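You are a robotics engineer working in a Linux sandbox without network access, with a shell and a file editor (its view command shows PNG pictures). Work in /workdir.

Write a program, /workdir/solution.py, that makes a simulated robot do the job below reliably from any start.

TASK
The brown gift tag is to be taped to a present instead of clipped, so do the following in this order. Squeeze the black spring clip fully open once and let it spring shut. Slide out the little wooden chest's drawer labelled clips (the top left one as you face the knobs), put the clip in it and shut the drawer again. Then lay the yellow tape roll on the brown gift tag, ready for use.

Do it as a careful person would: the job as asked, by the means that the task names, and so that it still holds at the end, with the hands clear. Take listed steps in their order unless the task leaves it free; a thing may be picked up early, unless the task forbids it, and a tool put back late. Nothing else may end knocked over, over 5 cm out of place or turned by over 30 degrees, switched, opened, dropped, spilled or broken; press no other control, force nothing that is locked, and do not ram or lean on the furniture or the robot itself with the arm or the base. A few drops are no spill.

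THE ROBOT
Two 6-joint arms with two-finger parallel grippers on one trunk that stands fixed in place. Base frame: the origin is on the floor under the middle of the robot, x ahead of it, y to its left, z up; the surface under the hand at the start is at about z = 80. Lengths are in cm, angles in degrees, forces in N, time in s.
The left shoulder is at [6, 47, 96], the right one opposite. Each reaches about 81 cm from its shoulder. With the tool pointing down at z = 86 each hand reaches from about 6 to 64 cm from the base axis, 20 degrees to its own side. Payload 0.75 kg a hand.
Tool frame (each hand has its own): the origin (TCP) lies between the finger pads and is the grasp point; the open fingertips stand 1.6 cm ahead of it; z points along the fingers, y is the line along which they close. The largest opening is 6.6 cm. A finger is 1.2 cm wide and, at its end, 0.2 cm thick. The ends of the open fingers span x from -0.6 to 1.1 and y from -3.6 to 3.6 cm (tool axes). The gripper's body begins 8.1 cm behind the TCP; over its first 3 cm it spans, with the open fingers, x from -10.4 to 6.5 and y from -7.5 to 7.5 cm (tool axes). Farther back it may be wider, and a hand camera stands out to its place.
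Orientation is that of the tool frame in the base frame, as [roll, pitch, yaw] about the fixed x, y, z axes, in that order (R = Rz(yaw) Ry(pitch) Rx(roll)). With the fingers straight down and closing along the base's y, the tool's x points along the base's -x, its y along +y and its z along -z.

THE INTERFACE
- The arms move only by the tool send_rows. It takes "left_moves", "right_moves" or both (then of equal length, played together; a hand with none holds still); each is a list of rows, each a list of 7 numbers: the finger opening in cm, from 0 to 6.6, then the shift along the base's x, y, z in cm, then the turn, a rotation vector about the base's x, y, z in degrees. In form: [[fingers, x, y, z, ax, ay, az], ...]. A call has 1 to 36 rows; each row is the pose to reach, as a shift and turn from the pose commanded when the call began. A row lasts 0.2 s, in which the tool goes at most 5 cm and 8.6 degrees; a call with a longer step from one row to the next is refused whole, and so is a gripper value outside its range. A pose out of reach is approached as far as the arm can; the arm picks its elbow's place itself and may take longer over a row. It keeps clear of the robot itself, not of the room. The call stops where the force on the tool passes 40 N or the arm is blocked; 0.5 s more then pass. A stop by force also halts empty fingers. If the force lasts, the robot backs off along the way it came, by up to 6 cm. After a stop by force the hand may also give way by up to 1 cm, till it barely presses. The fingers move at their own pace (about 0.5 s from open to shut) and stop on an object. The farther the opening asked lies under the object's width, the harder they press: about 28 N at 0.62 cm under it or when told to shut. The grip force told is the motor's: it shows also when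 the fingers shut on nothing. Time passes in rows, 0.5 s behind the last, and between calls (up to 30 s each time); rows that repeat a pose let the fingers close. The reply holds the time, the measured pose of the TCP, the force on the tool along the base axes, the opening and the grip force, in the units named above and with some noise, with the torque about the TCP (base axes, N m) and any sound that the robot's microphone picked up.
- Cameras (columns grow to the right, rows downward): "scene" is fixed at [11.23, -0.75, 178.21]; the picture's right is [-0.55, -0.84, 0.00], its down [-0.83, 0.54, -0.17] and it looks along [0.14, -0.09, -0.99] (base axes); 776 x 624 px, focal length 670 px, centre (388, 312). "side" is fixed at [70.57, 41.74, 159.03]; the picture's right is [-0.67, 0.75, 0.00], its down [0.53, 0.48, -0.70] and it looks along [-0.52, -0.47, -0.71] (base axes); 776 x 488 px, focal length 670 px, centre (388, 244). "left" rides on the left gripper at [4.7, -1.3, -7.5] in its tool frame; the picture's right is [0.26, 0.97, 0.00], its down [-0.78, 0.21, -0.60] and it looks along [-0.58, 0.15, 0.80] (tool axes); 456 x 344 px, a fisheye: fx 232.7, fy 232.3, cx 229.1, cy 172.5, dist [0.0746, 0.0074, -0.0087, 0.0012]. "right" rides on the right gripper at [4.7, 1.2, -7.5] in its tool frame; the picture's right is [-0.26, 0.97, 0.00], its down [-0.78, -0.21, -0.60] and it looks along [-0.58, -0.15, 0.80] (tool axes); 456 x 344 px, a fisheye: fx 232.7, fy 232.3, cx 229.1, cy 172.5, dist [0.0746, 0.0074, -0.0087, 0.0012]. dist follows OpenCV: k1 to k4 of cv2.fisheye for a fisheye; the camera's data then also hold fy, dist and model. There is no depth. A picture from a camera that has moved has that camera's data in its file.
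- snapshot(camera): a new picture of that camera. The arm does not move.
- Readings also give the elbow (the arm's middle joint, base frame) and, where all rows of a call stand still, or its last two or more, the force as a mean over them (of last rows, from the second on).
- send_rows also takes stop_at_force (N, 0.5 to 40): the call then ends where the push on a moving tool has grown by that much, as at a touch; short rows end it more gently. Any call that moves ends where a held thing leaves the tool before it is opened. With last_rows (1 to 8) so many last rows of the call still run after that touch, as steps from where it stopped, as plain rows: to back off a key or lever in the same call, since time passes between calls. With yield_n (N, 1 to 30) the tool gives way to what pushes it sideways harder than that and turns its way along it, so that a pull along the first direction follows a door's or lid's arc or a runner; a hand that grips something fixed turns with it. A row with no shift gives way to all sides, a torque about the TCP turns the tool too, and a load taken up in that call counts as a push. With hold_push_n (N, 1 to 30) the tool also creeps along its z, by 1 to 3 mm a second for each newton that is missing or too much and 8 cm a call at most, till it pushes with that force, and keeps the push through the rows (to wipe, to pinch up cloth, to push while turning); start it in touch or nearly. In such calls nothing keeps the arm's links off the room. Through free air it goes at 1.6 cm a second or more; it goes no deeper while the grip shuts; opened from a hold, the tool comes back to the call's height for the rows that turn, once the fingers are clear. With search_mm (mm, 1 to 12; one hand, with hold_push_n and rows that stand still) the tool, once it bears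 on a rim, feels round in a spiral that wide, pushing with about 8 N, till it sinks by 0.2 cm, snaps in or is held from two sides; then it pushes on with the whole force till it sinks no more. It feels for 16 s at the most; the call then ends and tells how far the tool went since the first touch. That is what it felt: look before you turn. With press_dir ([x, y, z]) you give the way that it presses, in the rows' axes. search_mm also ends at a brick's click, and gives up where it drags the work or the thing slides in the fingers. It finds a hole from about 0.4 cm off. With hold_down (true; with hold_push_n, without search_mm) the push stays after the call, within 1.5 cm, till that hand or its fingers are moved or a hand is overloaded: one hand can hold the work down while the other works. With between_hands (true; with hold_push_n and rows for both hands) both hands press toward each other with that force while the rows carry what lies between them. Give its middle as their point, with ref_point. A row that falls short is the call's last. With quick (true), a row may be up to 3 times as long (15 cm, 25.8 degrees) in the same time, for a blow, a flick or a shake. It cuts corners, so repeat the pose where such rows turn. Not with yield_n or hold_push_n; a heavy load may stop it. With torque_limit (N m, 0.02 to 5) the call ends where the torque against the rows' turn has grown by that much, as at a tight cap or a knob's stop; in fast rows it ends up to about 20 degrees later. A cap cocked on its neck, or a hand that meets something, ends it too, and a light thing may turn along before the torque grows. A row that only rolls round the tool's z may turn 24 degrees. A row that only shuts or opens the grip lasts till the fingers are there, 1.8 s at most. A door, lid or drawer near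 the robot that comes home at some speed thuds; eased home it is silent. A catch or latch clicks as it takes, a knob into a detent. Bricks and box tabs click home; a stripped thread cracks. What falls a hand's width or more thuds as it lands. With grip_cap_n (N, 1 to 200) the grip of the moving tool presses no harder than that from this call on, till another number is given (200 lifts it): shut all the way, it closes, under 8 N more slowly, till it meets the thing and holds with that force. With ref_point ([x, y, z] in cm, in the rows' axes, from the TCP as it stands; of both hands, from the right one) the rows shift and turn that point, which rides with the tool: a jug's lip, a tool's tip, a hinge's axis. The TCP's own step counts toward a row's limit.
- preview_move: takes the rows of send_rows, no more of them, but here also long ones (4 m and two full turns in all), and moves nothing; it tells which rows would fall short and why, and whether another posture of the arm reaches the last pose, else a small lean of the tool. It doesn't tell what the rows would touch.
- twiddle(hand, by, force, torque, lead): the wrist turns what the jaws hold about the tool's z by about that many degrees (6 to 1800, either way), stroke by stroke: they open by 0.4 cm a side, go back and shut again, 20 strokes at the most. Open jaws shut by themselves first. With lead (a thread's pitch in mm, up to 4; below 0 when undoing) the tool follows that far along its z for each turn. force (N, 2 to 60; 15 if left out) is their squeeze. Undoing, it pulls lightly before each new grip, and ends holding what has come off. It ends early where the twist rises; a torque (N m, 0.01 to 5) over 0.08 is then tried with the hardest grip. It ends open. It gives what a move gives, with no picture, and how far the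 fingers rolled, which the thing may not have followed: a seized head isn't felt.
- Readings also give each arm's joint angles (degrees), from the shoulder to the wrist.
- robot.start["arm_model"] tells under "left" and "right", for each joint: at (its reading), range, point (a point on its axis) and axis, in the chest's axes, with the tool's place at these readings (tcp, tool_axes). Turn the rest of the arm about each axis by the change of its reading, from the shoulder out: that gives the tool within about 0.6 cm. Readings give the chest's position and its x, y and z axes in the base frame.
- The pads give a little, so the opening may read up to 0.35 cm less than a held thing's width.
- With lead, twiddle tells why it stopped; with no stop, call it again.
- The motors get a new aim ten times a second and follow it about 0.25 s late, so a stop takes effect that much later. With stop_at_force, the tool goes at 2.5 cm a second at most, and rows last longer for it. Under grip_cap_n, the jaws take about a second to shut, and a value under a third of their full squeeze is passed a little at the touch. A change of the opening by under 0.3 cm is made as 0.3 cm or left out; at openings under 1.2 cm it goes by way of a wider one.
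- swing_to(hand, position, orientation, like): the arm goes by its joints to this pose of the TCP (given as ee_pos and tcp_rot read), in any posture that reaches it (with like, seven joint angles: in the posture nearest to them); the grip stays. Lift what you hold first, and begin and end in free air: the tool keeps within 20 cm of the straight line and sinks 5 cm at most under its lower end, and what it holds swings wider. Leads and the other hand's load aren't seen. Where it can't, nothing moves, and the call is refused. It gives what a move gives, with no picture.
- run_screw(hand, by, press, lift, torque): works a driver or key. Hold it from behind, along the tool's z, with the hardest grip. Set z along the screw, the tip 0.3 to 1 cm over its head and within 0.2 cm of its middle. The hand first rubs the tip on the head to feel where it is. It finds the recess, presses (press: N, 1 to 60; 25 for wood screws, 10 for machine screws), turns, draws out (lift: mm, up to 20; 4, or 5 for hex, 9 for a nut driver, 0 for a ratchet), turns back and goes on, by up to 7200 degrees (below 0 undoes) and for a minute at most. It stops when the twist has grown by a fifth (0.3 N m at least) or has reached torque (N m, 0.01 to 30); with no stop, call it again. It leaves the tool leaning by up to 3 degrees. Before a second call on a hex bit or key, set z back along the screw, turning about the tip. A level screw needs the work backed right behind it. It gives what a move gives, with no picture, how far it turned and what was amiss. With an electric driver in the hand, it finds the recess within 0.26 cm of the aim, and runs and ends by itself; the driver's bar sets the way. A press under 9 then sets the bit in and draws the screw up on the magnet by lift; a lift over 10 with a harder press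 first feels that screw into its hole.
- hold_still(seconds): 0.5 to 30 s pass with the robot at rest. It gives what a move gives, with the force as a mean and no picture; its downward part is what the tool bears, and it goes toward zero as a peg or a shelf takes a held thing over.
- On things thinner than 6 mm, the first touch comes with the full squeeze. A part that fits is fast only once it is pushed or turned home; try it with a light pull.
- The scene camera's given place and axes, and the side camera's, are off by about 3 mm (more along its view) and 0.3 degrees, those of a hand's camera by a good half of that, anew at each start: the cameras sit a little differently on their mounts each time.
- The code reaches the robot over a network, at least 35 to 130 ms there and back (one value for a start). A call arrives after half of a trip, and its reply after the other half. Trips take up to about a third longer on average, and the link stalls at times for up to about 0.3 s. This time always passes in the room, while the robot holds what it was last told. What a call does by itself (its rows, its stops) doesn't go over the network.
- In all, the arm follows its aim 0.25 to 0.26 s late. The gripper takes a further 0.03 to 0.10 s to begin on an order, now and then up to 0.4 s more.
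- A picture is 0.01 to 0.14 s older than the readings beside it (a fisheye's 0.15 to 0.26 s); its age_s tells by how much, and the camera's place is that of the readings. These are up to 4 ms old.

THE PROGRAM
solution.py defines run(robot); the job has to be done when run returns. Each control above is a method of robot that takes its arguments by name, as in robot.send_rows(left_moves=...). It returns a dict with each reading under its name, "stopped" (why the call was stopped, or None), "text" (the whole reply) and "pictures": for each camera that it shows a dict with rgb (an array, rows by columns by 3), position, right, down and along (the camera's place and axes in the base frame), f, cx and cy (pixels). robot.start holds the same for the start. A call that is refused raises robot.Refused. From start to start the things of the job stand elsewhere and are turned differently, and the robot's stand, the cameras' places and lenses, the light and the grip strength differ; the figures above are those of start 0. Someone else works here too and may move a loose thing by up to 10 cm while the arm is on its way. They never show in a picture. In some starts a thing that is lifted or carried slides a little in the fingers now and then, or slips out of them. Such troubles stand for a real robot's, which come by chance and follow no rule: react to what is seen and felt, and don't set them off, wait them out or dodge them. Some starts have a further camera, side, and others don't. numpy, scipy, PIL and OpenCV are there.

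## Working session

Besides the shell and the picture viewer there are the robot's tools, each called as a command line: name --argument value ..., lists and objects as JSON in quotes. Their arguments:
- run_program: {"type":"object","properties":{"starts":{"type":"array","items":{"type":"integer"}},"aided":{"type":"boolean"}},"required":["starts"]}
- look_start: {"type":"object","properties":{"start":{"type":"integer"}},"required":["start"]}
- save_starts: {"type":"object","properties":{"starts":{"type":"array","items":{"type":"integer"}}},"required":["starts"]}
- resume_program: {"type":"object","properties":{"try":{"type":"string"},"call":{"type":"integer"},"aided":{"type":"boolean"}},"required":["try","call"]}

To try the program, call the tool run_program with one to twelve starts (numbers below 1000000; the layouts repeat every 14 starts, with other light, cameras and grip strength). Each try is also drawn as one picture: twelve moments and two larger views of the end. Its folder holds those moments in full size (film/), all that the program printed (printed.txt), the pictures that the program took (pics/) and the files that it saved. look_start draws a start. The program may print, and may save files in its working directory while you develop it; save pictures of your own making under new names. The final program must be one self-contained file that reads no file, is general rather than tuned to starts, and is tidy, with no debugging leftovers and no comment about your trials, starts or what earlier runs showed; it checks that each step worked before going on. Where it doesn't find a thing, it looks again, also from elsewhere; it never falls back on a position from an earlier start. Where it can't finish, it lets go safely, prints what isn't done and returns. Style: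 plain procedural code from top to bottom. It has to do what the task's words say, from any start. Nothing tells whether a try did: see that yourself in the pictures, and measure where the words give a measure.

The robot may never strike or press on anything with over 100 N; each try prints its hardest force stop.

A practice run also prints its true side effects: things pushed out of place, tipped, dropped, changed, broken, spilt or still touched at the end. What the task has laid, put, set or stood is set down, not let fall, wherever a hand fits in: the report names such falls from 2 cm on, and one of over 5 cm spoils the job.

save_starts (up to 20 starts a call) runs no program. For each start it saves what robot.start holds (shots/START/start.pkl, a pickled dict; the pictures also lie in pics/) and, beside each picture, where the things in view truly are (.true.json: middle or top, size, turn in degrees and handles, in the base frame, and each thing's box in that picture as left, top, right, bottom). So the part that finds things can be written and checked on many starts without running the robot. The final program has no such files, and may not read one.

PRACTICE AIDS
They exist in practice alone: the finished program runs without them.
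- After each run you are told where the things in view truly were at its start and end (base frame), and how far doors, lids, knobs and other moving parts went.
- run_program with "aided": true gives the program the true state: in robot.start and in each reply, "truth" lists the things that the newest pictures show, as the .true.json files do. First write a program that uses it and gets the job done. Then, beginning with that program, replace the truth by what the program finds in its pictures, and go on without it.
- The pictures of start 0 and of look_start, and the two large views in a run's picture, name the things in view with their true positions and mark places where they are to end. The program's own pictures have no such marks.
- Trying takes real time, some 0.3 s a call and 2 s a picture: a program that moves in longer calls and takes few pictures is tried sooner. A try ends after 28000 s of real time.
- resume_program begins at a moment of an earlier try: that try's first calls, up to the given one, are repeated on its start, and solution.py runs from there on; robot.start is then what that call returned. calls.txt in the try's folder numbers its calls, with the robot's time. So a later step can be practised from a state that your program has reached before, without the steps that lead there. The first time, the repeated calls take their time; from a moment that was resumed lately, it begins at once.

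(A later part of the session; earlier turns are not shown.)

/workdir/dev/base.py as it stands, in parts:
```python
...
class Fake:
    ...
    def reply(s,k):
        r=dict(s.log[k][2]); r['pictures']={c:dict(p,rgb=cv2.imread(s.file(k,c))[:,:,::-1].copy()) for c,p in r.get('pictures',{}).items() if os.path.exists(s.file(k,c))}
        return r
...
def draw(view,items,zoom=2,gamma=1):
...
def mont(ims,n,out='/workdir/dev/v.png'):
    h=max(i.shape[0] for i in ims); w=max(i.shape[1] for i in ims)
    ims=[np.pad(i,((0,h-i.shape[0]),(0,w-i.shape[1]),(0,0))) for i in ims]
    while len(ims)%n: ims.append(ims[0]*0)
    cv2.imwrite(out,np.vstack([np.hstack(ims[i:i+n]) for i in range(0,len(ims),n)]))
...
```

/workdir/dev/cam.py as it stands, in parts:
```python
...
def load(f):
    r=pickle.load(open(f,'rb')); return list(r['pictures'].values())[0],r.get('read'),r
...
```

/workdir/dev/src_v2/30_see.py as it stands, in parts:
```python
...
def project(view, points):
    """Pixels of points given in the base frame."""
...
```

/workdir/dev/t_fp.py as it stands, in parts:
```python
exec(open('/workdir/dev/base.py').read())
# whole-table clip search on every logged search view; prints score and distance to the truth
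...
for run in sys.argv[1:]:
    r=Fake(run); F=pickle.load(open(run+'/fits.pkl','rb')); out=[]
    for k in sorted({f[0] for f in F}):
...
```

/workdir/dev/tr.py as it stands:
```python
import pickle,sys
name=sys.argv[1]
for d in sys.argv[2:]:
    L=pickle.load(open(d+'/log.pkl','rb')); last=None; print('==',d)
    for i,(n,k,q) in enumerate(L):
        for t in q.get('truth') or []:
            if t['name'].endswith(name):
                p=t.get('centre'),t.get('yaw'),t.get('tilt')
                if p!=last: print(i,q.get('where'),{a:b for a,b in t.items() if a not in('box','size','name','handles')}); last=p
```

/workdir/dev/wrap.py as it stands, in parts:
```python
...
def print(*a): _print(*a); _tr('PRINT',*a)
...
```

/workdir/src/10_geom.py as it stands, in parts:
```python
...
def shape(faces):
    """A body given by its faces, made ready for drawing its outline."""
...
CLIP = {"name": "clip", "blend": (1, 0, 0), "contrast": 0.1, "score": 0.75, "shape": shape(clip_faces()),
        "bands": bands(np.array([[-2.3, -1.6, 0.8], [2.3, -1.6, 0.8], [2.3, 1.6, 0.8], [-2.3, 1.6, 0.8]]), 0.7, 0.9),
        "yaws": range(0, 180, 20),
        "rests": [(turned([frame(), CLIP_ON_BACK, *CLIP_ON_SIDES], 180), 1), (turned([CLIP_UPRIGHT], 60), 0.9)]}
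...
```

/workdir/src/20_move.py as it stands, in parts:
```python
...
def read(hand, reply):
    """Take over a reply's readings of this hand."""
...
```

run_program --starts '[60,63,66,68,69,70]' --aided true

```text
start 60: the program ran to its end; ended at 237 s after 131 calls; force stops 0; side effects: none; picture: runs/016_start60/film.png
truly, at the start (base frame, cm): spring clip jaw middle [29.1, 21.0, 81.2], turned to -0.0 degrees (shut 0.0, open 28.0); clips drawer middle [56.6, 5.8, 90.9], slid to 0.0 (shut 0.0, open 10.5); spring clip middle [29.1, 21.0, 80.6], turned -90.0 degrees; yellow paper tape roll middle [35.0, -2.4, 80.7], turned 61.0 degrees; kraft gift tag middle [29.0, 21.0, 80.0], turned -90.0 degrees; wiping cloth middle [34.3, -32.7, 80.3], its own corners [[23.6, -23.0, 80.4], [24.4, -42.7, 80.3], [44.3, -42.0, 80.3], [43.5, -22.3, 80.4]], 100% lying open; scrap dish middle [52.5, 18.5, 81.5], turned -90.0 degrees; blocks drawer middle [56.6, 5.8, 83.0], slid to 0.0 (shut 0.0, open 10.5); buttons drawer middle [56.6, -5.0, 90.9], slid to 0.0 (shut 0.0, open 10.5)
truly, at the end (base frame, cm): spring clip jaw middle [59.9, 4.8, 90.2], turned to -0.0 degrees (shut 0.0, open 28.0); clips drawer middle [56.5, 5.8, 90.9], slid to 0.05 (shut 0.0, open 10.5); spring clip middle [59.9, 4.8, 89.6], turned 73.0 degrees; yellow paper tape roll middle [28.8, 21.1, 80.8], turned 71.0 degrees; kraft gift tag middle [29.0, 21.0, 80.0], turned -90.0 degrees; wiping cloth middle [34.3, -32.7, 80.3], its own corners [[23.6, -23.0, 80.4], [24.4, -42.7, 80.3], [44.3, -42.0, 80.3], [43.5, -22.3, 80.4]], 100% lying open; big acorn mask middle [52.2, 52.5, 80.2], turned -80.0 degrees; slim acorn mask middle [54.7, 51.8, 80.2], turned -80.0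 degrees; round acorn mask middle [55.9, 50.1, 80.2], turned -80.0 degrees; bent tweezers middle [57.7, 33.3, 81.0], turned 7.0 degrees; tweezers leg middle [57.3, 33.9, 80.7], turned to -0.0 degrees (shut 0.0, open 4.0); beech leaf mask middle [58.4, 48.2, 80.2], turned -80.0 degrees; leaf card middle [58.0, 51.1, 80.2], turned -80.0 degrees; birch leaf mask middle [59.0, 52.2, 80.2], turned -80.0 degrees; scrap dish middle [52.5, 18.5, 81.5], turned -90.0 degrees; thread drawer middle [56.6, -15.8, 90.9], slid to 0.0 (shut 0.0, open 10.5)
truly, parts that move: spring clip jaw turns from 0 (shut) to 28 (open) degrees: -0 at the start, -0 to 28 on the way, -0 at the end; clips drawer slides from 0 (shut) to 105 (open) mm: 0 at the start, 0 to 101.8 on the way, 0.5 at the end; blocks drawer slides from 0 (shut) to 105 (open) mm: 0 at the start, 0 to 0 on the way, 0 at the end; buttons drawer slides from 0 (shut) to 105 (open) mm: 0 at the start, 0 to 0 on the way, 0 at the end; tweezers leg turns from 0 (shut) to 4 (open) degrees: -0 at the start, -0 to -0 on the way, -0 at the end; thread drawer slides from 0 (shut) to 105 (open) mm: 0 at the start, 0 to 0 on the way, 0 at the end; magnets drawer slides from 0 (shut) to 105 (open) mm: 0 at the start, 0 to 0 on the way, 0 at the end; masks drawer slides from 0 (shut) to 105 (open) mm: 0 at the start, 0 to 0 on the way, 0 at the end
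FAULT ('stow_clip', 3, 0.99)
dropped at [44.96, 7.59, 100.9]
While putting the clip into the drawer: the clip slipped out of the left hand.
The job is done.
cpu 18 s, 131 calls

start 63: the program ran to its end; ended at 136 s after 76 calls; force stops 0; side effects: none; picture: runs/016_start63/film.png
truly, at the start (base frame, cm): spring clip jaw middle [29.1, 26.0, 81.2], turned to -0.0 degrees (shut 0.0, open 28.0); clips drawer middle [56.6, 10.8, 90.9], slid to 0.0 (shut 0.0, open 10.5); spring clip middle [29.1, 26.0, 80.6], turned -90.0 degrees; yellow paper tape roll middle [43.9, -2.6, 80.7], turned 106.0 degrees; kraft gift tag middle [29.0, 26.0, 80.0], turned -90.0 degrees; scrap dish middle [52.5, 23.5, 81.5], turned -90.0 degrees; wiping cloth middle [34.3, -27.7, 80.3], its own corners [[23.6, -18.0, 80.4], [24.4, -37.7, 80.3], [44.3, -37.0, 80.3], [43.5, -17.3, 80.4]], 100% lying open; bent tweezers middle [57.7, 38.3, 81.0], turned 7.0 degrees; blocks drawer middle [56.6, 10.8, 83.0], slid to 0.0 (shut 0.0, open 10.5); tweezers leg middle [57.3, 38.9, 80.7], turned to -0.0 degrees (shut 0.0, open 4.0); buttons drawer middle [56.6, 0.0, 90.9], slid to 0.0 (shut 0.0, open 10.5)
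truly, at the end (base frame, cm): spring clip jaw middle [29.6, 8.6, 81.6], turned to -0.0 degrees (shut 0.0, open 28.0); clips drawer middle [56.6, 10.8, 90.9], slid to 0.0 (shut 0.0, open 10.5); spring clip middle [29.6, 9.2, 81.6], turned -98.0 degrees; yellow paper tape roll middle [43.9, -2.6, 80.7], turned 106.0 degrees; kraft gift tag middle [29.0, 26.0, 80.0], turned -90.0 degrees; wiping cloth middle [34.3, -27.7, 80.3], its own corners [[23.6, -18.0, 80.4], [24.4, -37.7, 80.3], [44.3, -37.0, 80.3], [43.5, -17.3, 80.4]], 100% lying open; bent tweezers middle [57.7, 38.3, 81.0], turned 7.0 degrees; big acorn mask middle [52.2, 57.5, 80.2], turned -80.0 degrees; tweezers leg middle [57.3, 38.9, 80.7], turned to -0.0 degrees (shut 0.0, open 4.0); scrap dish middle [52.5, 23.5, 81.5], turned -90.0 degrees; slim acorn mask middle [54.7, 56.8, 80.2], turned -80.0 degrees; round acorn mask middle [55.9, 55.1, 80.2], turned -80.0 degrees; beech leaf mask middle [58.4, 53.2, 80.2], turned -80.0 degrees; leaf card middle [58.0, 56.1, 80.2], turned -80.0 degrees; birch leaf mask middle [59.0, 57.2, 80.2], turned -80.0 degrees
truly, parts that move: spring clip jaw turns from 0 (shut) to 28 (open) degrees: -0 at the start, -0 to -0 on the way, -0 at the end; clips drawer slides from 0 (shut) to 105 (open) mm: 0 at the start, 0 to 0 on the way, 0 at the end; blocks drawer slides from 0 (shut) to 105 (open) mm: 0 at the start, 0 to 0 on the way, 0 at the end; tweezers leg turns from 0 (shut) to 4 (open) degrees: -0 at the start, -0 to -0 on the way, -0 at the end; buttons drawer slides from 0 (shut) to 105 (open) mm: 0 at the start, 0 to 0 on the way, 0 at the end; thread drawer slides from 0 (shut) to 105 (open) mm: 0 at the start, 0 to 0 on the way, 0 at the end; magnets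 drawer slides from 0 (shut) to 105 (open) mm: 0 at the start, 0 to 0 on the way, 0 at the end; masks drawer slides from 0 (shut) to 105 (open) mm: 0 at the start, 0 to 0 on the way, 0 at the end
FAULT ('roll', 60, 7)
While squeezing the clip: INJECTED drop.
While squeezing the clip: the clip is not where it was.
While squeezing the clip: the clip is not where it was.
While squeezing the clip: the clip is not where it was.
While squeezing the clip: the clip is not where it was.
While squeezing the clip: the clip is not where it was.
Not done: squeezing the clip, opening the drawer, putting the clip into the drawer, shutting the drawer, laying the tape on the tag.
cpu 20 s, 77 calls

start 66: the program ran to its end; ended at 311 s after 169 calls; force stops 0; side effects: none; picture: runs/016_start66/film.png
truly, at the start (base frame, cm): spring clip jaw middle [29.1, 21.0, 81.2], turned to -0.0 degrees (shut 0.0, open 28.0); clips drawer middle [56.6, 5.8, 90.9], slid to 0.0 (shut 0.0, open 10.5); spring clip middle [29.1, 21.0, 80.6], turned -90.0 degrees; inside of the clips drawer top [58.6, 5.8, 89.1], turned -90.0 degrees; yellow paper tape roll middle [44.4, -9.5, 80.7], turned 138.0 degrees; kraft gift tag middle [29.0, 21.0, 80.0], turned -90.0 degrees; buttons drawer middle [56.6, -5.0, 90.9], slid to 0.0 (shut 0.0, open 10.5); thread drawer middle [56.6, -15.8, 90.9], slid to 0.0 (shut 0.0, open 10.5); little drawer chest middle [59.0, -5.0, 88.2], turned -90.0 degrees; scrap dish middle [52.5, 18.5, 81.5], turned -90.0 degrees; magnets drawer middle [56.6, -5.0, 83.0], slid to 0.0 (shut 0.0, open 10.5); wiping cloth middle [34.3, -32.7, 80.3], its own corners [[23.6, -23.0, 80.4], [24.4, -42.7, 80.3], [44.3, -42.0, 80.3], [43.5, -22.3, 80.4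]], 100% lying open; masks drawer middle [56.6, -15.8, 83.0], slid to 0.0 (shut 0.0, open 10.5); blocks drawer middle [56.6, 5.8, 83.0], slid to 0.0 (shut 0.0, open 10.5)
truly, at the end (base frame, cm): spring clip jaw middle [57.5, 6.0, 89.2], turned to -0.0 degrees (shut 0.0, open 28.0); clips drawer middle [56.6, 5.8, 90.9], slid to -0.0 (shut 0.0, open 10.5); spring clip middle [57.3, 5.9, 89.8], turned 104.0 degrees; yellow paper tape roll middle [28.9, 21.0, 80.8], turned 159.0 degrees; kraft gift tag middle [29.0, 21.0, 80.0], turned -90.0 degrees; wiping cloth middle [34.3, -32.7, 80.3], its own corners [[23.6, -23.0, 80.4], [24.4, -42.7, 80.3], [44.3, -42.0, 80.3], [43.5, -22.3, 80.4]], 100% lying open; big acorn mask middle [52.2, 52.5, 80.2], turned -80.0 degrees; bent tweezers middle [57.7, 33.3, 81.0], turned 7.0 degrees; tweezers leg middle [57.3, 33.9, 80.7], turned to -0.0 degrees (shut 0.0, open 4.0); leaf card middle [58.0, 51.1, 80.2], turned -80.0 degrees; scrap dish middle [52.5, 18.5, 81.5], turned -90.0 degrees; thread drawer middle [56.5, -15.7, 90.9], slid to 0.0 (shut 0.0, open 10.5)
truly, parts that move: spring clip jaw turns from 0 (shut) to 28 (open) degrees: -0 at the start, -0 to 28 on the way, -0 at the end; clips drawer slides from 0 (shut) to 105 (open) mm: 0 at the start, 0 to 103.7 on the way, -0 at the end; buttons drawer slides from 0 (shut) to 105 (open) mm: 0 at the start, 0 to 0 on the way, 0 at the end; thread drawer slides from 0 (shut) to 105 (open) mm: 0 at the start, 0 to 0 on the way, 0 at the end; magnets drawer slides from 0 (shut) to 105 (open) mm: 0 at the start, 0 to 0 on the way, 0 at the end; masks drawer slides from 0 (shut) to 105 (open) mm: 0 at the start, 0 to 0 on the way, 0 at the end; blocks drawer slides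 from 0 (shut) to 105 (open) mm: 0 at the start, 0 to 0.1 on the way, 0.1 at the end; tweezers leg turns from 0 (shut) to 4 (open) degrees: -0 at the start, -0 to -0 on the way, -0 at the end
FAULT ('roll', 55, 9)
While squeezing the clip: INJECTED drop.
The job is done.
cpu 22 s, 170 calls

start 68: the program ran to its end; ended at 366 s after 195 calls; force stops 0; side effects: none; picture: runs/016_start68/film.png
truly, at the start (base frame, cm): spring clip jaw middle [34.1, 21.0, 81.2], turned to -0.0 degrees (shut 0.0, open 28.0); clips drawer middle [61.6, 5.8, 90.9], slid to 0.0 (shut 0.0, open 10.5); spring clip middle [34.1, 21.0, 80.6], turned -90.0 degrees; yellow paper tape roll middle [38.9, -12.7, 80.7], turned 113.0 degrees; kraft gift tag middle [34.0, 21.0, 80.0], turned -90.0 degrees; wiping cloth middle [39.3, -32.7, 80.3], its own corners [[28.6, -23.0, 80.4], [29.4, -42.7, 80.3], [49.3, -42.0, 80.3], [48.5, -22.3, 80.4]], 100% lying open; scrap dish middle [57.5, 18.5, 81.5], turned -90.0 degrees
truly, at the end (base frame, cm): spring clip jaw middle [62.3, 4.1, 89.2], turned to -0.0 degrees (shut 0.0, open 28.0); clips drawer middle [61.5, 5.7, 90.9], slid to -0.0 (shut 0.0, open 10.5); yellow paper tape roll middle [33.9, 20.9, 80.8], turned 122.0 degrees; kraft gift tag middle [34.0, 21.0, 80.0], turned -90.0 degrees; wiping cloth middle [39.3, -32.7, 80.3], its own corners [[28.6, -23.0, 80.4], [29.4, -42.7, 80.3], [49.3, -42.0, 80.3], [48.5, -22.3, 80.4]], 100% lying open; big acorn mask middle [57.2, 52.5, 80.2], turned -80.0 degrees; round acorn mask middle [60.9, 50.1, 80.2], turned -80.0 degrees; bent tweezers middle [62.7, 33.3, 81.0], turned 7.0 degrees; tweezers leg middle [62.3, 33.9, 80.7], turned to -0.0 degrees (shut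 0.0, open 4.0)
truly, parts that move: spring clip jaw turns from 0 (shut) to 28 (open) degrees: -0 at the start, -0 to 28 on the way, -0 at the end; clips drawer slides from 0 (shut) to 105 (open) mm: 0 at the start, 0 to 100.5 on the way, -0 at the end; tweezers leg turns from 0 (shut) to 4 (open) degrees: -0 at the start, -0 to -0 on the way, -0 at the end; buttons drawer slides from 0 (shut) to 105 (open) mm: 0 at the start, 0 to 0 on the way, 0 at the end; thread drawer slides from 0 (shut) to 105 (open) mm: 0 at the start, 0 to 0 on the way, 0 at the end; magnets drawer slides from 0 (shut) to 105 (open) mm: 0 at the start, 0 to 0 on the way, 0 at the end; blocks drawer slides from 0 (shut) to 105 (open) mm: 0 at the start, 0 to 0 on the way, 0 at the end; masks drawer slides from 0 (shut) to 105 (open) mm: 0 at the start, 0 to 0 on the way, 0 at the end
FAULT ('side', 0)
While squeezing the clip: the clip slipped out of the left hand.
While squeezing the clip: a place is out of the right hand's reach.
The job is done.
cpu 27 s, 196 calls

start 69: the program ran to its end; ended at 270 s after 136 calls; force stops 3, the hardest at 40 N; side effects: none; picture: runs/016_start69/film.png
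truly, at the start (base frame, cm): spring clip jaw middle [34.1, 21.0, 81.2], turned to -0.0 degrees (shut 0.0, open 28.0); clips drawer middle [61.6, 5.8, 90.9], slid to 0.0 (shut 0.0, open 10.5); spring clip middle [34.1, 21.0, 80.6], turned -90.0 degrees; yellow paper tape roll middle [50.0, -5.9, 80.7], turned 120.0 degrees; kraft gift tag middle [34.0, 21.0, 80.0], turned -90.0 degrees; buttons drawer middle [61.6, -5.0, 90.9], slid to 0.0 (shut 0.0, open 10.5); thread drawer middle [61.6, -15.8, 90.9], slid to 0.0 (shut 0.0, open 10.5); wiping cloth middle [39.3, -32.7, 80.3], its own corners [[28.6, -23.0, 80.4], [29.4, -42.7, 80.3], [49.3, -42.0, 80.3], [48.5, -22.3, 80.4]], 100% lying open; scrap dish middle [57.5, 18.5, 81.5], turned -90.0 degrees
truly, at the end (base frame, cm): spring clip jaw middle [36.8, 6.7, 80.1], turned to -0.0 degrees (shut 0.0, open 28.0); clips drawer middle [61.6, 5.8, 90.9], slid to 0.0 (shut 0.0, open 10.5); spring clip middle [36.6, 6.7, 80.7], turned 116.0 degrees; yellow paper tape roll middle [50.0, -5.9, 80.7], turned 120.0 degrees; kraft gift tag middle [34.0, 21.0, 80.0], turned -90.0 degrees; wiping cloth middle [39.3, -32.7, 80.3], its own corners [[28.6, -23.0, 80.4], [29.4, -42.7, 80.3], [49.3, -42.0, 80.3], [48.5, -22.3, 80.4]], 100% lying open; big acorn mask middle [57.2, 52.5, 80.2], turned -80.0 degrees; slim acorn mask middle [59.7, 51.8, 80.2], turned -80.0 degrees; round acorn mask middle [60.9, 50.1, 80.2], turned -80.0 degrees; thread drawer middle [61.6, -15.8, 90.9], slid to 0.0 (shut 0.0, open 10.5); bent tweezers middle [62.7, 33.3, 81.0], turned 7.0 degrees
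truly, parts that move: spring clip jaw turns from 0 (shut) to 28 (open) degrees: -0 at the start, -0 to 0.1 on the way, -0 at the end; clips drawer slides from 0 (shut) to 105 (open) mm: 0 at the start, 0 to 0 on the way, 0 at the end; buttons drawer slides from 0 (shut) to 105 (open) mm: 0 at the start, 0 to 0 on the way, 0 at the end; thread drawer slides from 0 (shut) to 105 (open) mm: 0 at the start, 0 to 0 on the way, 0 at the end; tweezers leg turns from 0 (shut) to 4 (open) degrees: -0 at the start, -0 to -0 on the way, -0 at the end; magnets drawer slides from 0 (shut) to 105 (open) mm: 0 at the start, 0 to 0 on the way, 0 at the end; masks drawer slides from 0 (shut) to 105 (open) mm: 0 at the start, 0 to 0 on the way, 0 at the end; blocks drawer slides from 0 (shut) to 105 (open) mm: 0 at the start, 0 to 0 on the way, 0 at the end
FAULT ('side', 50)
While squeezing the clip: a place is out of the right hand's reach.
While squeezing the clip: the right arm was stopped on its way.
While squeezing the clip: the clip slipped out of the left hand.
While squeezing the clip: the clip did not open fully.
While squeezing the clip: the left arm was stopped on its way.
While squeezing the clip: the left arm was stopped on its way.
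Not done: squeezing the clip, opening the drawer, putting the clip into the drawer, shutting the drawer, laying the tape on the tag.
cpu 13 s, 137 calls

start 70: the program ran to its end; ended at 326 s after 178 calls; force stops 0; side effects: none; picture: runs/016_start70/film.png
truly, at the start (base frame, cm): spring clip jaw middle [29.1, 16.0, 81.2], turned to -0.0 degrees (shut 0.0, open 28.0); clips drawer middle [56.6, 0.8, 90.9], slid to 0.0 (shut 0.0, open 10.5); spring clip middle [29.1, 16.0, 80.6], turned -90.0 degrees; yellow paper tape roll middle [27.0, -18.5, 80.7], turned -54.0 degrees; kraft gift tag middle [29.0, 16.0, 80.0], turned -90.0 degrees; buttons drawer middle [56.6, -10.0, 90.9], slid to 0.0 (shut 0.0, open 10.5); thread drawer middle [56.6, -20.8, 90.9], slid to 0.0 (shut 0.0, open 10.5); little drawer chest middle [59.0, -10.0, 88.2], turned -90.0 degrees; scrap dish middle [52.5, 13.5, 81.5], turned -90.0 degrees; magnets drawer middle [56.6, -10.0, 83.0], slid to 0.0 (shut 0.0, open 10.5); blocks drawer middle [56.6, 0.8, 83.0], slid to 0.0 (shut 0.0, open 10.5); masks drawer middle [56.6, -20.8, 83.0], slid to 0.0 (shut 0.0, open 10.5)
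truly, at the end (base frame, cm): spring clip jaw middle [57.0, -0.3, 89.2], turned to -0.0 degrees (shut 0.0, open 28.0); clips drawer middle [56.6, 0.6, 90.9], slid to -0.0 (shut 0.0, open 10.5); spring clip middle [56.9, -0.4, 89.8], turned 105.0 degrees; yellow paper tape roll middle [28.9, 16.2, 80.8], turned -54.0 degrees; kraft gift tag middle [29.0, 16.1, 80.0], turned -90.0 degrees; wiping cloth middle [34.3, -37.7, 80.3], its own corners [[23.6, -28.0, 80.4], [24.4, -47.7, 80.3], [44.3, -47.0, 80.3], [43.5, -27.3, 80.4]], 100% lying open; leaf card middle [58.0, 46.1, 80.2], turned -80.0 degrees; thread drawer middle [56.7, -20.9, 90.9], slid to 0.0 (shut 0.0, open 10.5); bent tweezers middle [57.7, 28.3, 81.0], turned 7.0 degrees; tweezers leg middle [57.3, 28.9, 80.7], turned to -0.0 degrees (shut 0.0, open 4.0)
truly, parts that move: spring clip jaw turns from 0 (shut) to 28 (open) degrees: -0 at the start, -0 to 28 on the way, -0 at the end; clips drawer slides from 0 (shut) to 105 (open) mm: 0 at the start, 0 to 101.8 on the way, -0 at the end; buttons drawer slides from 0 (shut) to 105 (open) mm: 0 at the start, 0 to 0.1 on the way, 0.1 at the end; thread drawer slides from 0 (shut) to 105 (open) mm: 0 at the start, 0 to 0 on the way, 0 at the end; magnets drawer slides from 0 (shut) to 105 (open) mm: 0 at the start, 0 to 0 on the way, 0 at the end; blocks drawer slides from 0 (shut) to 105 (open) mm: 0 at the start, 0 to 0.1 on the way, 0.1 at the end; masks drawer slides from 0 (shut) to 105 (open) mm: 0 at the start, 0 to 0 on the way, 0 at the end; tweezers leg turns from 0 (shut) to 4 (open) degrees: -0 at the start, -0 to -0 on the way, -0 at the end
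FAULT ('stow_clip', 3, 0.99)
dropped at [42.26, 1.63, 101.1]
While putting the clip into the drawer: the clip slipped out of the left hand.
The job is done.
cpu 26 s, 178 calls
```

```bash
cd /workdir; awk '$1>=33' runs/016_start63/trace.txt | cut -c1-170 | head -24; python dev/tr.py "spring clip" runs/016_start63 runs/016_start69 | cut -c1-200; awk '$1>=40' runs/016_start69/trace.txt | cut -c1-190 | head -110
```

```text
 33 grip pinch_held_clip left 6.6 200 -> 6.54 0.0 [('spring clip jaw', -0.0), ('clips drawer', 0.0)]
 33 PRINT While squeezing the clip: INJECTED drop.
 35 go travel left to [ 28.  42. 108.] calls 2 miss [ 0.26 -0.13  0.18 -0.17 -0.56 -0.34]
 35 go travel right to [ 28. -42. 108.] calls 0 miss [-0.04  0.13  0.74  1.52 -1.58  1.03]
 36 fit squeeze_clip clip 0.70 [29.74 10.1  81.57 89.62  1.79  1.73]
 36 fit squeeze_clip clip 0.58 [43.38 -2.02 82.    5.24 89.96 -6.21]
 36 fit squeeze_clip tape 0.95 [44.27 -2.17 79.68 -0.18 -1.1  -6.67]
 37 fit squeeze_clip clip 1.00 [29.85 10.62 81.28 90.47  1.    1.7 ]
 37 fit squeeze_clip clip 0.67 [ 30.58   9.    82.34 -67.84  69.57  65.81]
 39 go travel left to [30.45  9.75 91.61] calls 2 miss [-0.04 -0.2   0.09 -0.15  0.08 -0.25]
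 40 fit squeeze_clip clip 0.59 [29.29  9.38 81.49 89.74  1.1   1.1 ]
 40 fit squeeze_clip clip 0.51 [27.62  7.77 82.48  8.39 89.67 -0.33]
 40 fit squeeze_clip clip 0.18 [29.2  10.99 81.22 90.38  3.74  4.36]
 41 go travel left to [31.49  9.78 85.71] calls 1 miss [-0.03  0.14 -0.12 -0.32 -0.37 -0.01]
 42 fit squeeze_clip clip 0.49 [ 29.19   8.24  81.69 -87.14  10.95 -11.43]
 42 fit squeeze_clip clip 0.44 [27.38  7.81 82.71  8.87 90.76  0.75]
 42 fit squeeze_clip clip 0.21 [29.3  11.09 81.2  90.57  3.03  3.78]
 42 PRINT While squeezing the clip: the clip is not where it was.
 43 go travel left to [ 28.  42. 108.] calls 1 miss [ 0.07  0.    0.74 -0.88 -0.37 -0.26]
 43 go travel right to [ 28. -42. 108.] calls 0 miss [-0.04  0.13  0.74  1.52 -1.58  1.03]
 44 fit squeeze_clip clip 0.70 [29.74 10.1  81.57 89.62  1.77  1.74]
 44 fit squeeze_clip clip 0.58 [43.35 -1.99 82.04  5.21 89.96 -6.19]
 44 fit squeeze_clip tape 0.94 [44.27 -2.16 79.69 -0.12 -1.11 -8.29]
 45 fit squeeze_clip clip 1.00 [29.85 10.62 81.29 90.5   0.91  1.65]
== runs/016_start63
0 None {'centre': [29.1, 26.0, 80.6], 'yaw': -90.0, 'tilt': 0, 'foot_top_z': [80.0, 81.2]}
30 ['squeeze_clip', 'lift', 'set_grip', 'send'] {'centre': [29.1, 26.1, 80.6], 'yaw': -91.0, 'tilt': 0, 'foot_top_z': [80.0, 81.2]}
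31 ['squeeze_clip', 'lift', 'move', 'send'] {'centre': [28.6, 26.0, 84.4], 'yaw': -91.0, 'tilt': 0, 'foot_top_z': [83.9, 85.0]}
32 ['squeeze_clip', 'pinch_held_clip', 'travel', 'go', 'move', 'send'] {'centre': [31.0, 11.0, 87.1], 'yaw': -89.0, 'tilt': 60, 'foot_top_z': [85.5, 88.8]}
33 ['squeeze_clip', 'pinch_held_clip', 'set_grip', 'send'] {'centre': [29.6, 9.2, 81.6], 'yaw': -98.0, 'tilt': 90, 'foot_top_z': [80.0, 83.2]}
== runs/016_start69
0 None {'centre': [34.1, 21.0, 80.6], 'yaw': -90.0, 'tilt': 0, 'foot_top_z': [80.0, 81.2]}
30 ['squeeze_clip', 'lift', 'set_grip', 'send'] {'centre': [34.2, 21.2, 80.6], 'yaw': -91.0, 'tilt': 0, 'foot_top_z': [80.0, 81.2]}
31 ['squeeze_clip', 'lift', 'move', 'send'] {'centre': [33.6, 21.0, 84.6], 'yaw': -91.0, 'tilt': 0, 'foot_top_z': [84.1, 85.2]}
32 ['squeeze_clip', 'pinch_held_clip', 'pinch_held_clip', 'travel', 'go', 'move', 'send'] {'centre': [35.8, 6.4, 86.0], 'yaw': -90.0, 'tilt': 45, 'foot_top_z': [84.5, 87.5]}
33 ['squeeze_clip', 'pinch_held_clip', 'pinch_held_clip', 'travel', 'go', 'move', 'send'] {'centre': [35.8, 6.4, 85.9], 'yaw': -90.0, 'tilt': 44, 'foot_top_z': [84.4, 87.4]}
34 ['squeeze_clip', 'pinch_held_clip', 'pinch_held_clip', 'travel', 'go', 'move', 'send'] {'centre': [35.7, 6.4, 85.9], 'yaw': -90.0, 'tilt': 44, 'foot_top_z': [84.4, 87.4]}
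36 ['squeeze_clip', 'pinch_held_clip', 'pinch_held_clip', 'set_grip', 'send'] {'centre': [35.7, 6.4, 85.8], 'yaw': -90.0, 'tilt': 44, 'foot_top_z': [84.3, 87.4]}
42 ['squeeze_clip', 'pinch_held_clip', 'pinch_held_clip', 'go', 'move', 'send'] {'centre': [35.7, 6.4, 85.7], 'yaw': -90.0, 'tilt': 44, 'foot_top_z': [84.2, 87.3]}
44 ['squeeze_clip', 'pinch_held_clip', 'pinch_held_clip', 'pinch', 'set_grip', 'send'] {'centre': [35.7, 6.4, 85.7], 'yaw': -92.0, 'tilt': 44, 'foot_top_z': [84.1, 87.2]}
45 ['squeeze_clip', 'pinch_held_clip', 'pinch_held_clip', 'pinch', 'withdraw', 'move', 'send'] {'centre': [35.6, 6.4, 85.7], 'yaw': -92.0, 'tilt': 44, 'foot_top_z': [84.2, 87.2]}
47 ['squeeze_clip', 'pinch_held_clip', 'pinch_held_clip', 'pinch', 'park', 'travel', 'go', 'move', 'send'] {'centre': [35.6, 6.4, 85.8], 'yaw': -92.0, 'tilt': 44, 'foot_top_z': [84.3, 87.3]}
48 ['free_hands', 'set_grip', 'send'] {'centre': [31.7, 13.4, 80.7], 'yaw': 148.0, 'tilt': 165, 'foot_top_z': [79.6, 81.9]}
60 ['squeeze_clip', 'lift', 'set_grip', 'send'] {'centre': [31.6, 13.5, 80.8], 'yaw': 148.0, 'tilt': 164, 'foot_top_z': [79.6, 81.9]}
61 ['squeeze_clip', 'lift', 'move', 'send'] {'centre': [31.2, 12.9, 84.4], 'yaw': 148.0, 'tilt': 164, 'foot_top_z': [83.2, 85.6]}
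62 ['squeeze_clip', 'pinch_held_clip', 'pinch_held_clip', 'travel', 'go', 'move', 'send'] {'centre': [36.0, 6.5, 86.9], 'yaw': 91.0, 'tilt': 132, 'foot_top_z': [85.0, 88.8]}
63 ['squeeze_clip', 'pinch_held_clip', 'pinch_held_clip', 'travel', 'go', 'move', 'send'] {'centre': [35.6, 6.5, 86.3], 'yaw': 90.0, 'tilt': 133, 'foot_top_z': [84.4, 88.3]}
64 ['squeeze_clip', 'pinch_held_clip', 'pinch_held_clip', 'travel', 'go', 'move', 'send'] {'centre': [35.6, 6.4, 86.4], 'yaw': 90.0, 'tilt': 133, 'foot_top_z': [84.4, 88.3]}
68 ['squeeze_clip', 'pinch_held_clip', 'pinch_held_clip', 'travel', 'go', 'move', 'send'] {'centre': [35.6, 6.4, 86.3], 'yaw': 90.0, 'tilt': 133, 'foot_top_z': [84.4, 88.3]}
70 ['squeeze_clip', 'pinch_held_clip', 'pinch_held_clip', 'travel', 'go', 'move', 'send'] {'centre': [35.7, 6.7, 85.0], 'yaw': 100.0, 'tilt': 143, 'foot_top_z': [83.3, 86.6]}
71 ['squeeze_clip', 'pinch_held_clip', 'pinch_held_clip', 'travel', 'go', 'move', 'send'] {'centre': [33.9, 6.2, 80.7], 'yaw': 141.0, 'tilt': 165, 'foot_top_z': [79.6, 81.9]}
89 ['squeeze_clip', 'lift', 'set_grip', 'send'] {'centre': [33.9, 6.2, 80.7], 'yaw': 142.0, 'tilt': 165, 'foot_top_z': [79.6, 81.9]}
90 ['squeeze_clip', 'lift', 'move', 'send'] {'centre': [33.3, 5.6, 84.4], 'yaw': 142.0, 'tilt': 164, 'foot_top_z': [83.3, 85.6]}
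91 ['squeeze_clip', 'pinch_held_clip', 'pinch_held_clip', 'travel', 'go', 'move', 'send'] {'centre': [35.7, 6.0, 87.1], 'yaw': 90.0, 'tilt': 132, 'foot_top_z': [85.2, 89.1]}
92 ['squeeze_clip', 'pinch_held_clip', 'pinch_held_clip', 'travel', 'go', 'move', 'send'] {'centre': [35.5, 6.4, 86.5], 'yaw': 91.0, 'tilt': 134, 'foot_top_z': [84.6, 88.4]}
93 ['squeeze_clip', 'pinch_held_clip', 'pinch_held_clip', 'travel', 'go', 'move', 'send'] {'centre': [35.4, 6.4, 86.4], 'yaw': 91.0, 'tilt': 134, 'foot_top_z': [84.5, 88.3]}
94 ['squeeze_clip', 'pinch_held_clip', 'pinch_held_clip', 'travel', 'go', 'move', 'send'] {'centre': [35.4, 6.4, 86.3], 'yaw': 91.0, 'tilt': 134, 'foot_top_z': [84.4, 88.2]}
97 ['squeeze_clip', 'pinch_held_clip', 'pinch_held_clip', 'travel', 'go', 'move', 'send'] {'centre': [35.4, 6.4, 86.2], 'yaw': 91.0, 'tilt': 134, 'foot_top_z': [84.4, 88.1]}
99 ['squeeze_clip', 'pinch_held_clip', 'pinch_held_clip', 'travel', 'go', 'move', 'send'] {'centre': [35.4, 6.5, 86.2], 'yaw': 91.0, 'tilt': 134, 'foot_top_z': [84.3, 88.1]}
102 ['squeeze_clip', 'pinch_held_clip', 'pinch_held_clip', 'go', 'move', 'send'] {'centre': [35.3, 6.5, 86.1], 'yaw': 91.0, 'tilt': 134, 'foot_top_z': [84.2, 88.0]}
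103 ['squeeze_clip', 'pinch_held_clip', 'pinch_held_clip', 'go', 'move', 'send'] {'centre': [35.2, 6.5, 86.1], 'yaw': 91.0, 'tilt': 134, 'foot_top_z': [84.2, 88.0]}
104 ['squeeze_clip', 'pinch_held_clip', 'pinch_held_clip', 'go', 'move', 'send'] {'centre': [35.1, 6.4, 86.0], 'yaw': 90.0, 'tilt': 134, 'foot_top_z': [84.1, 87.9]}
105 ['squeeze_clip', 'pinch_held_clip', 'pinch_held_clip', 'go', 'move', 'send'] {'centre': [35.0, 6.4, 86.0], 'yaw': 90.0, 'tilt': 134, 'foot_top_z': [84.1, 87.9]}
106 ['squeeze_clip', 'pinch_held_clip', 'pinch_held_clip', 'pinch', 'pinch', 'set_grip', 'send'] {'centre': [34.8, 6.4, 85.9], 'yaw': 90.0, 'tilt': 134, 'foot_top_z': [84.0, 87.9]}
107 ['squeeze_clip', 'pinch_held_clip', 'pinch_held_clip', 'pinch', 'pinch', 'set_grip', 'send'] {'centre': [34.7, 6.6, 86.2], 'yaw': 89.0, 'tilt': 126, 'foot_top_z': [83.8, 88.6]}
108 ['squeeze_clip', 'pinch_held_clip', 'pinch_held_clip', 'pinch', 'pinch', 'set_grip', 'send'] {'centre': [35.0, 6.3, 86.0], 'yaw': 90.0, 'tilt': 134, 'foot_top_z': [84.0, 87.9]}
109 ['free_hands', 'set_grip', 'send'] {'centre': [35.0, 6.3, 86.1], 'yaw': 90.0, 'tilt': 134, 'foot_top_z': [84.1, 88.0]}
110 ['free_hands', 'withdraw', 'move', 'send'] {'centre': [34.6, 6.1, 86.0], 'yaw': 89.0, 'tilt': 134, 'foot_top_z': [84.1, 88.0]}
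111 ['free_hands', 'withdraw', 'set_grip', 'send'] {'centre': [34.7, 6.1, 86.0], 'yaw': 89.0, 'tilt': 134, 'foot_top_z': [84.1, 88.0]}
112 ['free_hands', 'lower', 'travel', 'go', 'move', 'send'] {'centre': [34.6, 6.6, 85.2], 'yaw': 113.0, 'tilt': 161, 'foot_top_z': [83.9, 86.6]}
113 ['free_hands', 'lower', 'travel', 'go', 'move', 'send'] {'centre': [34.9, 6.5, 85.0], 'yaw': 115.0, 'tilt': 163, 'foot_top_z': [83.7, 86.3]}
114 ['free_hands', 'lower', 'travel', 'go', 'move', 'send'] {'centre': [30.9, 1.4, 91.1], 'yaw': 114.0, 'tilt': 128, 'foot_top_z': [89.0, 93.1]}
115 ['free_hands', 'lower', 'travel', 'go', 'move', 'send'] {'centre': [30.6, 1.6, 91.3], 'yaw': 111.0, 'tilt': 127, 'foot_top_z': [89.1, 93.4]}
116 ['free_hands', 'lower', 'go', 'move', 'send'] {'centre': [28.6, 3.2, 94.8], 'yaw': 126.0, 'tilt': 152, 'foot_top_z': [93.1, 96.5]}
117 ['free_hands', 'lower', 'go', 'move', 'send'] {'centre': [25.0, -0.8, 96.5], 'yaw': 84.0, 'tilt': 143, 'foot_top_z': [94.6, 98.4]}
118 ['free_hands', 'lower', 'go', 'move', 'send'] {'centre': [32.9, -0.3, 91.3], 'yaw': 83.0, 'tilt': 99, 'foot_top_z': [88.7, 93.9]}
119 ['free_hands', 'lower', 'go', 'move', 'send'] {'centre': [33.1, -0.2, 91.2], 'yaw': 83.0, 'tilt': 92, 'foot_top_z': [88.6, 93.8]}
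120 ['free_hands', 'lower', 'go', 'move', 'send'] {'centre': [33.5, 0.1, 90.8], 'yaw': 84.0, 'tilt': 81, 'foot_top_z': [88.2, 93.5]}
121 ['free_hands', 'lower', 'go', 'move', 'send'] {'centre': [35.1, 6.8, 85.8], 'yaw': 85.0, 'tilt': 69, 'foot_top_z': [83.3, 88.3]}
122 ['free_hands', 'lower', 'travel', 'go', 'move', 'send'] {'centre': [31.2, 7.1, 86.2], 'yaw': 129.0, 'tilt': 75, 'foot_top_z': [83.6, 88.7]}
123 ['free_hands', 'lower', 'travel', 'go', 'move', 'send'] {'centre': [30.1, 7.0, 85.2], 'yaw': 149.0, 'tilt': 108, 'foot_top_z': [82.6, 87.8]}
124 ['free_hands', 'lower', 'travel', 'go', 'move', 'send'] {'centre': [31.8, 5.9, 84.6], 'yaw': 146.0, 'tilt': 103, 'foot_top_z': [82.2, 87.1]}
125 ['free_hands', 'lower', 'travel', 'go', 'move', 'send'] {'centre': [31.9, 5.9, 84.6], 'yaw': 146.0, 'tilt': 103, 'foot_top_z': [82.2, 87.0]}
128 ['free_hands', 'lower', 'go', 'move', 'send'] {'centre': [31.9, 5.9, 84.5], 'yaw': 146.0, 'tilt': 103, 'foot_top_z': [82.1, 87.0]}
132 ['free_hands', 'lower', 'set_grip', 'send'] {'centre': [36.6, 6.7, 80.7], 'yaw': 116.0, 'tilt': 165, 'foot_top_z': [79.6, 81.9]}
 40 fit squeeze_clip clip 0.86 [ 35.86   6.26  84.9  -45.33  -1.95  -0.67]
 42 go pinch_held_clip right to [38.47  6.13 86.26] calls 2 miss [-0.04 -0.03 -0.09 -0.1   0.03 -0.16]
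 43 grip pinch right 0 3 -> 1.86 2.0 [('spring clip jaw', 0.1), ('clips drawer', 0.0)]
 44 grip pinch left 6.6 200 -> 6.6 0.0 [('spring clip jaw', -0.0), ('clips drawer', 0.0)]
 45 move withdraw left to [33.46 12.28 91.78] miss [ 0.3  -0.07  0.43 -0.48 -0.38  0.41] F [8.5, -9.8, -5.7]
 46 grip withdraw left 6.6 200 -> 6.6 0.0 [('spring clip jaw', -0.0), ('clips drawer', 0.0)]
 47 go travel left to [ 28.  42. 108.] calls 1 miss [ 0.09  0.46  0.72  0.35 -0.66  1.21]
 47 PRINT While squeezing the clip: a place is out of the right hand's reach.
 48 grip free_hands right 2.56 200 -> 2.56 0.1 [('spring clip jaw', -0.0), ('clips drawer', 0.0)]
 49 move withdraw right to [39.94  1.53 91.53] miss [ 0.28  0.06 -0.03  0.01  0.06  0.12] F [15.6, 16.7, -4.7]
 50 grip withdraw right 6.6 200 -> 6.57 0.1 [('spring clip jaw', -0.0), ('clips drawer', 0.0)]
 50 go travel left to [ 28.  42. 108.] calls 0 miss [ 0.09  0.46  0.72  0.35 -0.66  1.21]
 51 go travel right to [ 28. -42. 108.] calls 1 miss [ 0.62 -0.55  1.74  0.14 -1.91 -0.74]
 52 fit squeeze_clip clip 0.98 [  31.58   13.13   81.26 -150.68  -83.79  -19.13]
 52 fit squeeze_clip clip 0.92 [ 32.58  14.77  82.14  92.84  49.37 -91.48]
 52 fit squeeze_clip tape 0.93 [ 50.18  -5.88  79.76  -0.09  -1.48 -14.18]
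 54 go travel left to [30.23 10.95 90.96] calls 2 miss [ 0.05 -0.05 -0.15  0.   -0.14  0.24]
 55 fit squeeze_clip clip 1.00 [  32.06   13.34   81.27 -151.6   -82.43  -19.59]
 55 fit squeeze_clip clip 0.79 [ 32.06  13.39  82.59  90.82  48.48 -93.68]
 56 go travel left to [31.24 12.06 85.06] calls 1 miss [ 0.03 -0.15  0.34 -0.09 -0.05  0.12]
 57 fit squeeze_clip clip 0.99 [  32.04   13.36   81.3  -151.43  -82.12  -19.65]
 57 fit squeeze_clip clip 0.75 [ 31.72  12.89  82.38 -44.65  81.81  43.99]
 58 go close_in left to [31.4  12.37 83.11] calls 1 miss [-0.02 -0.01 -0.02 -0.12  0.07 -0.08]
 59 move close_in left to [31.49 12.52 82.13] miss [-0.02  0.11 -0.05 -0.17 -0.23  0.08] F [1.6, -3.3, 5.9]
 60 grip lift left 0 14 -> 3.16 12.8 [('spring clip jaw', -0.0), ('clips drawer', 0.0)]
 61 move lift left to [31.08 12.11 85.87] miss [-0.01 -0.05 -0.3   0.24  0.05  0.05] F [0.0, 2.1, -8.5]
 63 go travel left to [34.84  7.42 87.26] calls 2 miss [ 0.03  0.1  -0.02  0.13 -0.41 -0.15]
 65 go travel right to [40.59  0.65 92.92] calls 2 miss [ 0.07  0.08  0.02 -0.05  0.15 -0.21]
 66 fit squeeze_clip clip 0.66 [ 35.69   6.53  86.38 -44.21 -21.29   9.74]
 67 grip pinch_held_clip right 4.5 200 -> 4.46 0.0 [('spring clip jaw', -0.0), ('clips drawer', 0.0)]
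 68 go travel right to [38.43  5.62 90.24] calls 1 miss [ 0.1  -0.19 -0.12 -0.19 -0.07 -0.  ]
 69 fit squeeze_clip clip 0.71 [ 35.7    6.24  85.24 -44.44   0.74   0.9 ]
 71 STOPPED ['squeeze_clip', 'pinch_held_clip', 'pinch_held_clip', 'travel', 'go', 'move', 'send'] stopped in row 3 (left hand): the held thing left the tool; the commanded pose is now the m
 71 PRINT While squeezing the clip: the right arm was stopped on its way.
 72 grip free_hands right 5.16 200 -> 5.16 0.0 [('spring clip jaw', -0.0), ('clips drawer', 0.0)]
 73 move withdraw right to [39.38  2.01 90.71] miss [-0.08  0.17 -0.39 -0.12  0.44 -0.09] F [16.9, 17.1, -5.8]
 74 grip withdraw right 6.6 200 -> 6.57 0.0 [('spring clip jaw', -0.0), ('clips drawer', 0.0)]
 75 PRINT While squeezing the clip: the clip slipped out of the left hand.
 76 grip free_hands left 0.7 200 -> 0.6 0.1 [('spring clip jaw', -0.0), ('clips drawer', 0.0)]
 77 move withdraw left to [30.52 11.49 91.42] miss [ 0.06 -0.02 -0.03 -0.08  0.15  0.48] F [-0.1, 2.7, -9.0]
 78 grip withdraw left 6.6 200 -> 6.59 0.1 [('spring clip jaw', -0.0), ('clips drawer', 0.0)]
 79 go travel left to [ 28.  42. 108.] calls 1 miss [-0.09  0.38  0.7  -0.52 -0.92 -0.19]
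 80 go travel right to [ 28. -42. 108.] calls 1 miss [ 0.13  0.22  1.26  0.87 -0.32  0.99]
 81 fit squeeze_clip clip 0.90 [  33.76    5.95   81.44 -155.19  -75.08  -19.74]
 81 fit squeeze_clip clip 0.82 [ 33.78   6.28  82.42  94.07  46.41 -92.34]
 81 fit squeeze_clip tape 0.94 [ 50.19  -5.89  79.76  -0.16  -1.46 -14.29]
 83 go travel left to [32.17  3.95 91.14] calls 2 miss [-0.1  -0.11 -0.27  0.35 -0.02 -0.09]
 84 fit squeeze_clip clip 1.00 [  34.25    6.14   81.27 -156.68  -74.08  -20.35]
 84 fit squeeze_clip clip 0.76 [ 34.26   6.19  82.46 -40.06  83.61  38.48]
 85 go travel left to [33.29  4.97 85.07] calls 1 miss [ 0.13 -0.08  0.3  -0.28  0.13  0.22]
 86 fit squeeze_clip clip 0.98 [  34.2     6.2    81.3  -155.9   -74.1   -20.49]
 86 fit squeeze_clip clip 0.75 [ 33.88   5.81  82.36 -39.95  83.48  39.48]
 87 go close_in left to [33.46  5.29 83.12] calls 1 miss [-0.03  0.    0.01 -0.24 -0.27 -0.13]
 88 move close_in left to [33.57  5.42 82.13] miss [ 0.02  0.14 -0.09  0.38  0.13 -0.07] F [-1.7, 0.7, 4.4]
 89 grip lift left 0 14 -> 3.15 13.1 [('spring clip jaw', -0.0), ('clips drawer', 0.0)]
 90 move lift left to [33.21  4.99 85.87] miss [-0.13 -0.09 -0.22  0.29  0.15  0.09] F [-0.3, 0.8, -8.5]
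 92 go travel left to [34.86  7.36 87.33] calls 2 miss [-0.02 -0.03  0.07  0.19 -0.21  0.04]
 94 go travel right to [40.58  0.53 92.99] calls 2 miss [-0.1   0.04 -0.   -0.04  0.08 -0.42]
 95 fit squeeze_clip clip 0.63 [ 35.75   5.61  86.15 -44.65   2.32  -1.19]
 96 grip pinch_held_clip right 4.5 200 -> 4.46 0.0 [('spring clip jaw', -0.0), ('clips drawer', 0.0)]
 97 go travel right to [39.07  3.69 89.08] calls 1 miss [ 0.   -0.25  0.05 -0.18 -0.29  0.  ]
 98 fit squeeze_clip clip 0.64 [ 35.4    6.24  85.25 -44.4    0.24  -1.37]
100 go travel right to [38.04  6.03 86.53] calls 2 miss [ 0.03  0.09 -0.01  0.06 -0.12 -0.23]
101 fit squeeze_clip clip 0.62 [ 35.42   6.78  86.17 -46.95 -15.54   5.06]
105 go pinch_held_clip right to [37.72  7.15 87.96] calls 4 miss [ 0.64 -0.43 -0.26 -0.31 -0.44 -0.41]
106 grip pinch right 2.6 200 -> 2.42 0.1 [('spring clip jaw', -0.0), ('clips drawer', 0.0)]
107 grip pinch right 0 200 -> 0.08 33.3 [('spring clip jaw', -0.0), ('clips drawer', 0.0)]
108 grip pinch right 4.5 200 -> 4.24 0.0 [('spring clip jaw', -0.0), ('clips drawer', 0.0)]
108 PRINT While squeezing the clip: the clip did not open fully.
109 grip free_hands right 4.94 200 -> 4.67 0.1 [('spring clip jaw', -0.0), ('clips drawer', 0.0)]
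110 STOPPED ['free_hands', 'withdraw', 'move', 'send'] stopped in row 4 (right hand): the force on the tool passed its limit at 40 N (the readings are from after the stop) (hand on the other
110 move withdraw right to [39.83  2.42 93.2 ] miss [-1.95  3.59 -5.67 -0.31  2.18 -0.19] F [-6.0, -8.8, 0.6]
111 grip withdraw right 6.6 200 -> 6.57 0.1 [('spring clip jaw', -0.0), ('clips drawer', 0.0)]
115 go travel left to [33.31  5.13 84.89] calls 4 miss [ -3.86  -3.07   7.25 -37.97 -33.01 -27.01]
121 PRINT While squeezing the clip: the left arm was stopped on its way.
123 STOPPED ['free_hands', 'lower', 'travel', 'go', 'move', 'send'] stopped in row 9 (left hand): the force on the tool passed its limit at 40 N (the readings are from after the stop) (hand 
123 PRINT While squeezing the clip: the left arm was stopped on its way.
127 go travel left to [33.31  5.13 84.89] calls 12 miss [-1.13  0.81 -0.01 -2.96 -2.08  4.05]
129 go lower left to [33.53  5.41 82.92] calls 2 miss [-1.34  0.52  1.93 -2.96 -2.08  4.05]
130 move lower left to [33.64  5.55 81.94] miss [-1.45  0.38  2.9  -2.96 -2.08  3.95] F [-15.0, 21.5, 5.4]
131 go lower left to [33.64  5.55 81.94] calls 1 miss [-1.45  0.37  2.89 -2.89 -2.    3.97]
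132 grip lower left 4.66 200 -> 4.65 0.1 [('spring clip jaw', -0.0), ('clips drawer', 0.0)]
133 STOPPED ['free_hands', 'lower', 'withdraw', 'move', 'send'] stopped in row 3 (left hand): the force on the tool passed its limit at 40 N (the readings are from after the stop) (hand on t
133 move withdraw left to [31.28  5.25 91.71] miss [ 0.73  0.67 -6.12  1.02  1.05  0.25] F [4.8, -8.9, 2.2]
134 grip withdraw left 6.6 200 -> 6.57 0.1 [('spring clip jaw', -0.0), ('clips drawer', 0.0)]
135 go travel left to [ 28.  42. 108.] calls 1 miss [ 0.19 -0.16  0.55 -1.02  1.27  0.32]
136 go travel right to [ 28. -42. 108.] calls 1 miss [ 2.4  -0.57  0.64  0.34 -2.42 -1.56]
136 PRINT Not done: squeezing the clip, opening the drawer, putting the clip into the drawer, shutting the drawer, laying the tape on the tag.
```

```bash
cd /workdir; cat > /tmp/v.py <<'EOF'
exec(open('/workdir/dev/base.py').read())
B=CLIP['shape']; ims=[]
for run,ks in (('016_start63',(36,37,40,42)),('016_start69',(66,101))):
  r=Fake('runs/'+run); F=pickle.load(open(r.run+'/fits.pkl','rb'))
  for k in ks:
    v=list(r.reply(k)['pictures'].values())[0]; f=[f for f in F if f[0]==k][0]; sh=v['rgb'].shape[:2]
    v['pose']=f[4]; v['hidden']=np.unpackbits(f[5])[:sh[0]*sh[1]].reshape(sh)
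    z=4 if sh[1]>500 else 2.5
    im=draw(v,[(B,f[3])],z); c=np.int32(project(v,f[3][:3,3])*z); im=np.pad(im,((220,220),(220,220),(0,0)))[max(0,c[1]):c[1]+440,max(0,c[0]):c[0]+440].copy()
    cv2.putText(im,f'{run}:{k} %.2f'%f[2],(5,430),0,.6,(0,255,0),1); ims.append(im)
mont(ims,3)
EOF
python /tmp/v.py; grep -h -A8 "travel right.*calls" /dev/null; python - <<'EOF'
import pickle,glob
for d in sorted(glob.glob('/workdir/runs/01[2-6]_*')):
    F=pickle.load(open(d+'/fits.pkl','rb'))
    print(d[-11:],' '.join('%.2f'%f[2] for f in F if 'pinch_held_clip' in f[6] and f[1]=='clip'),end=' | ')
EOF
```

```text
012_start34 0.89 0.90 0.79 | 012_start39 0.91 0.90 0.83 | 012_start40 0.92 0.81 0.87 | 012_start44 0.94 0.96 0.82 | 012_start45 0.88 0.93 0.94 | 012_start46 0.94 0.83 0.84 | 013_start50 0.90 0.94 0.81 | 013_start51 0.92 0.74 0.77 | 013_start52 0.93 0.95 0.90 | 013_start53 0.94 0.82 0.90 | 013_start54 0.85 0.84 0.89 | 013_start55 0.97 0.93 0.77 | 013_start56 0.83 0.87 0.78 | 013_start57 0.86 0.94 0.88 | 014_start54 0.89 0.79 0.79 | 014_start58 0.93 0.79 0.82 | 014_start59 0.92 0.95 0.84 | 014_start60 0.89 0.89 0.78 | 014_start61 0.95 0.91 0.81 | 014_start62 0.89 0.87 0.81 | 015_start60 0.90 0.83 0.81 | 015_start62 0.88 0.87 0.79 | 015_start63 0.60 0.68 0.65 | 015_start64  | 015_start65 0.94 0.75 0.78 | 015_start66  | 015_start67 0.65 0.73 0.72 | 016_start60 0.92 0.78 0.77 | 016_start63  | 016_start66 0.71 0.84 0.80 | 016_start68 0.97 0.93 0.81 0.65 0.79 0.73 | 016_start69 0.93 0.93 0.86 0.66 0.71 0.63 0.64 0.62 | 016_start70 0.99 0.92 0.82 | 
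```

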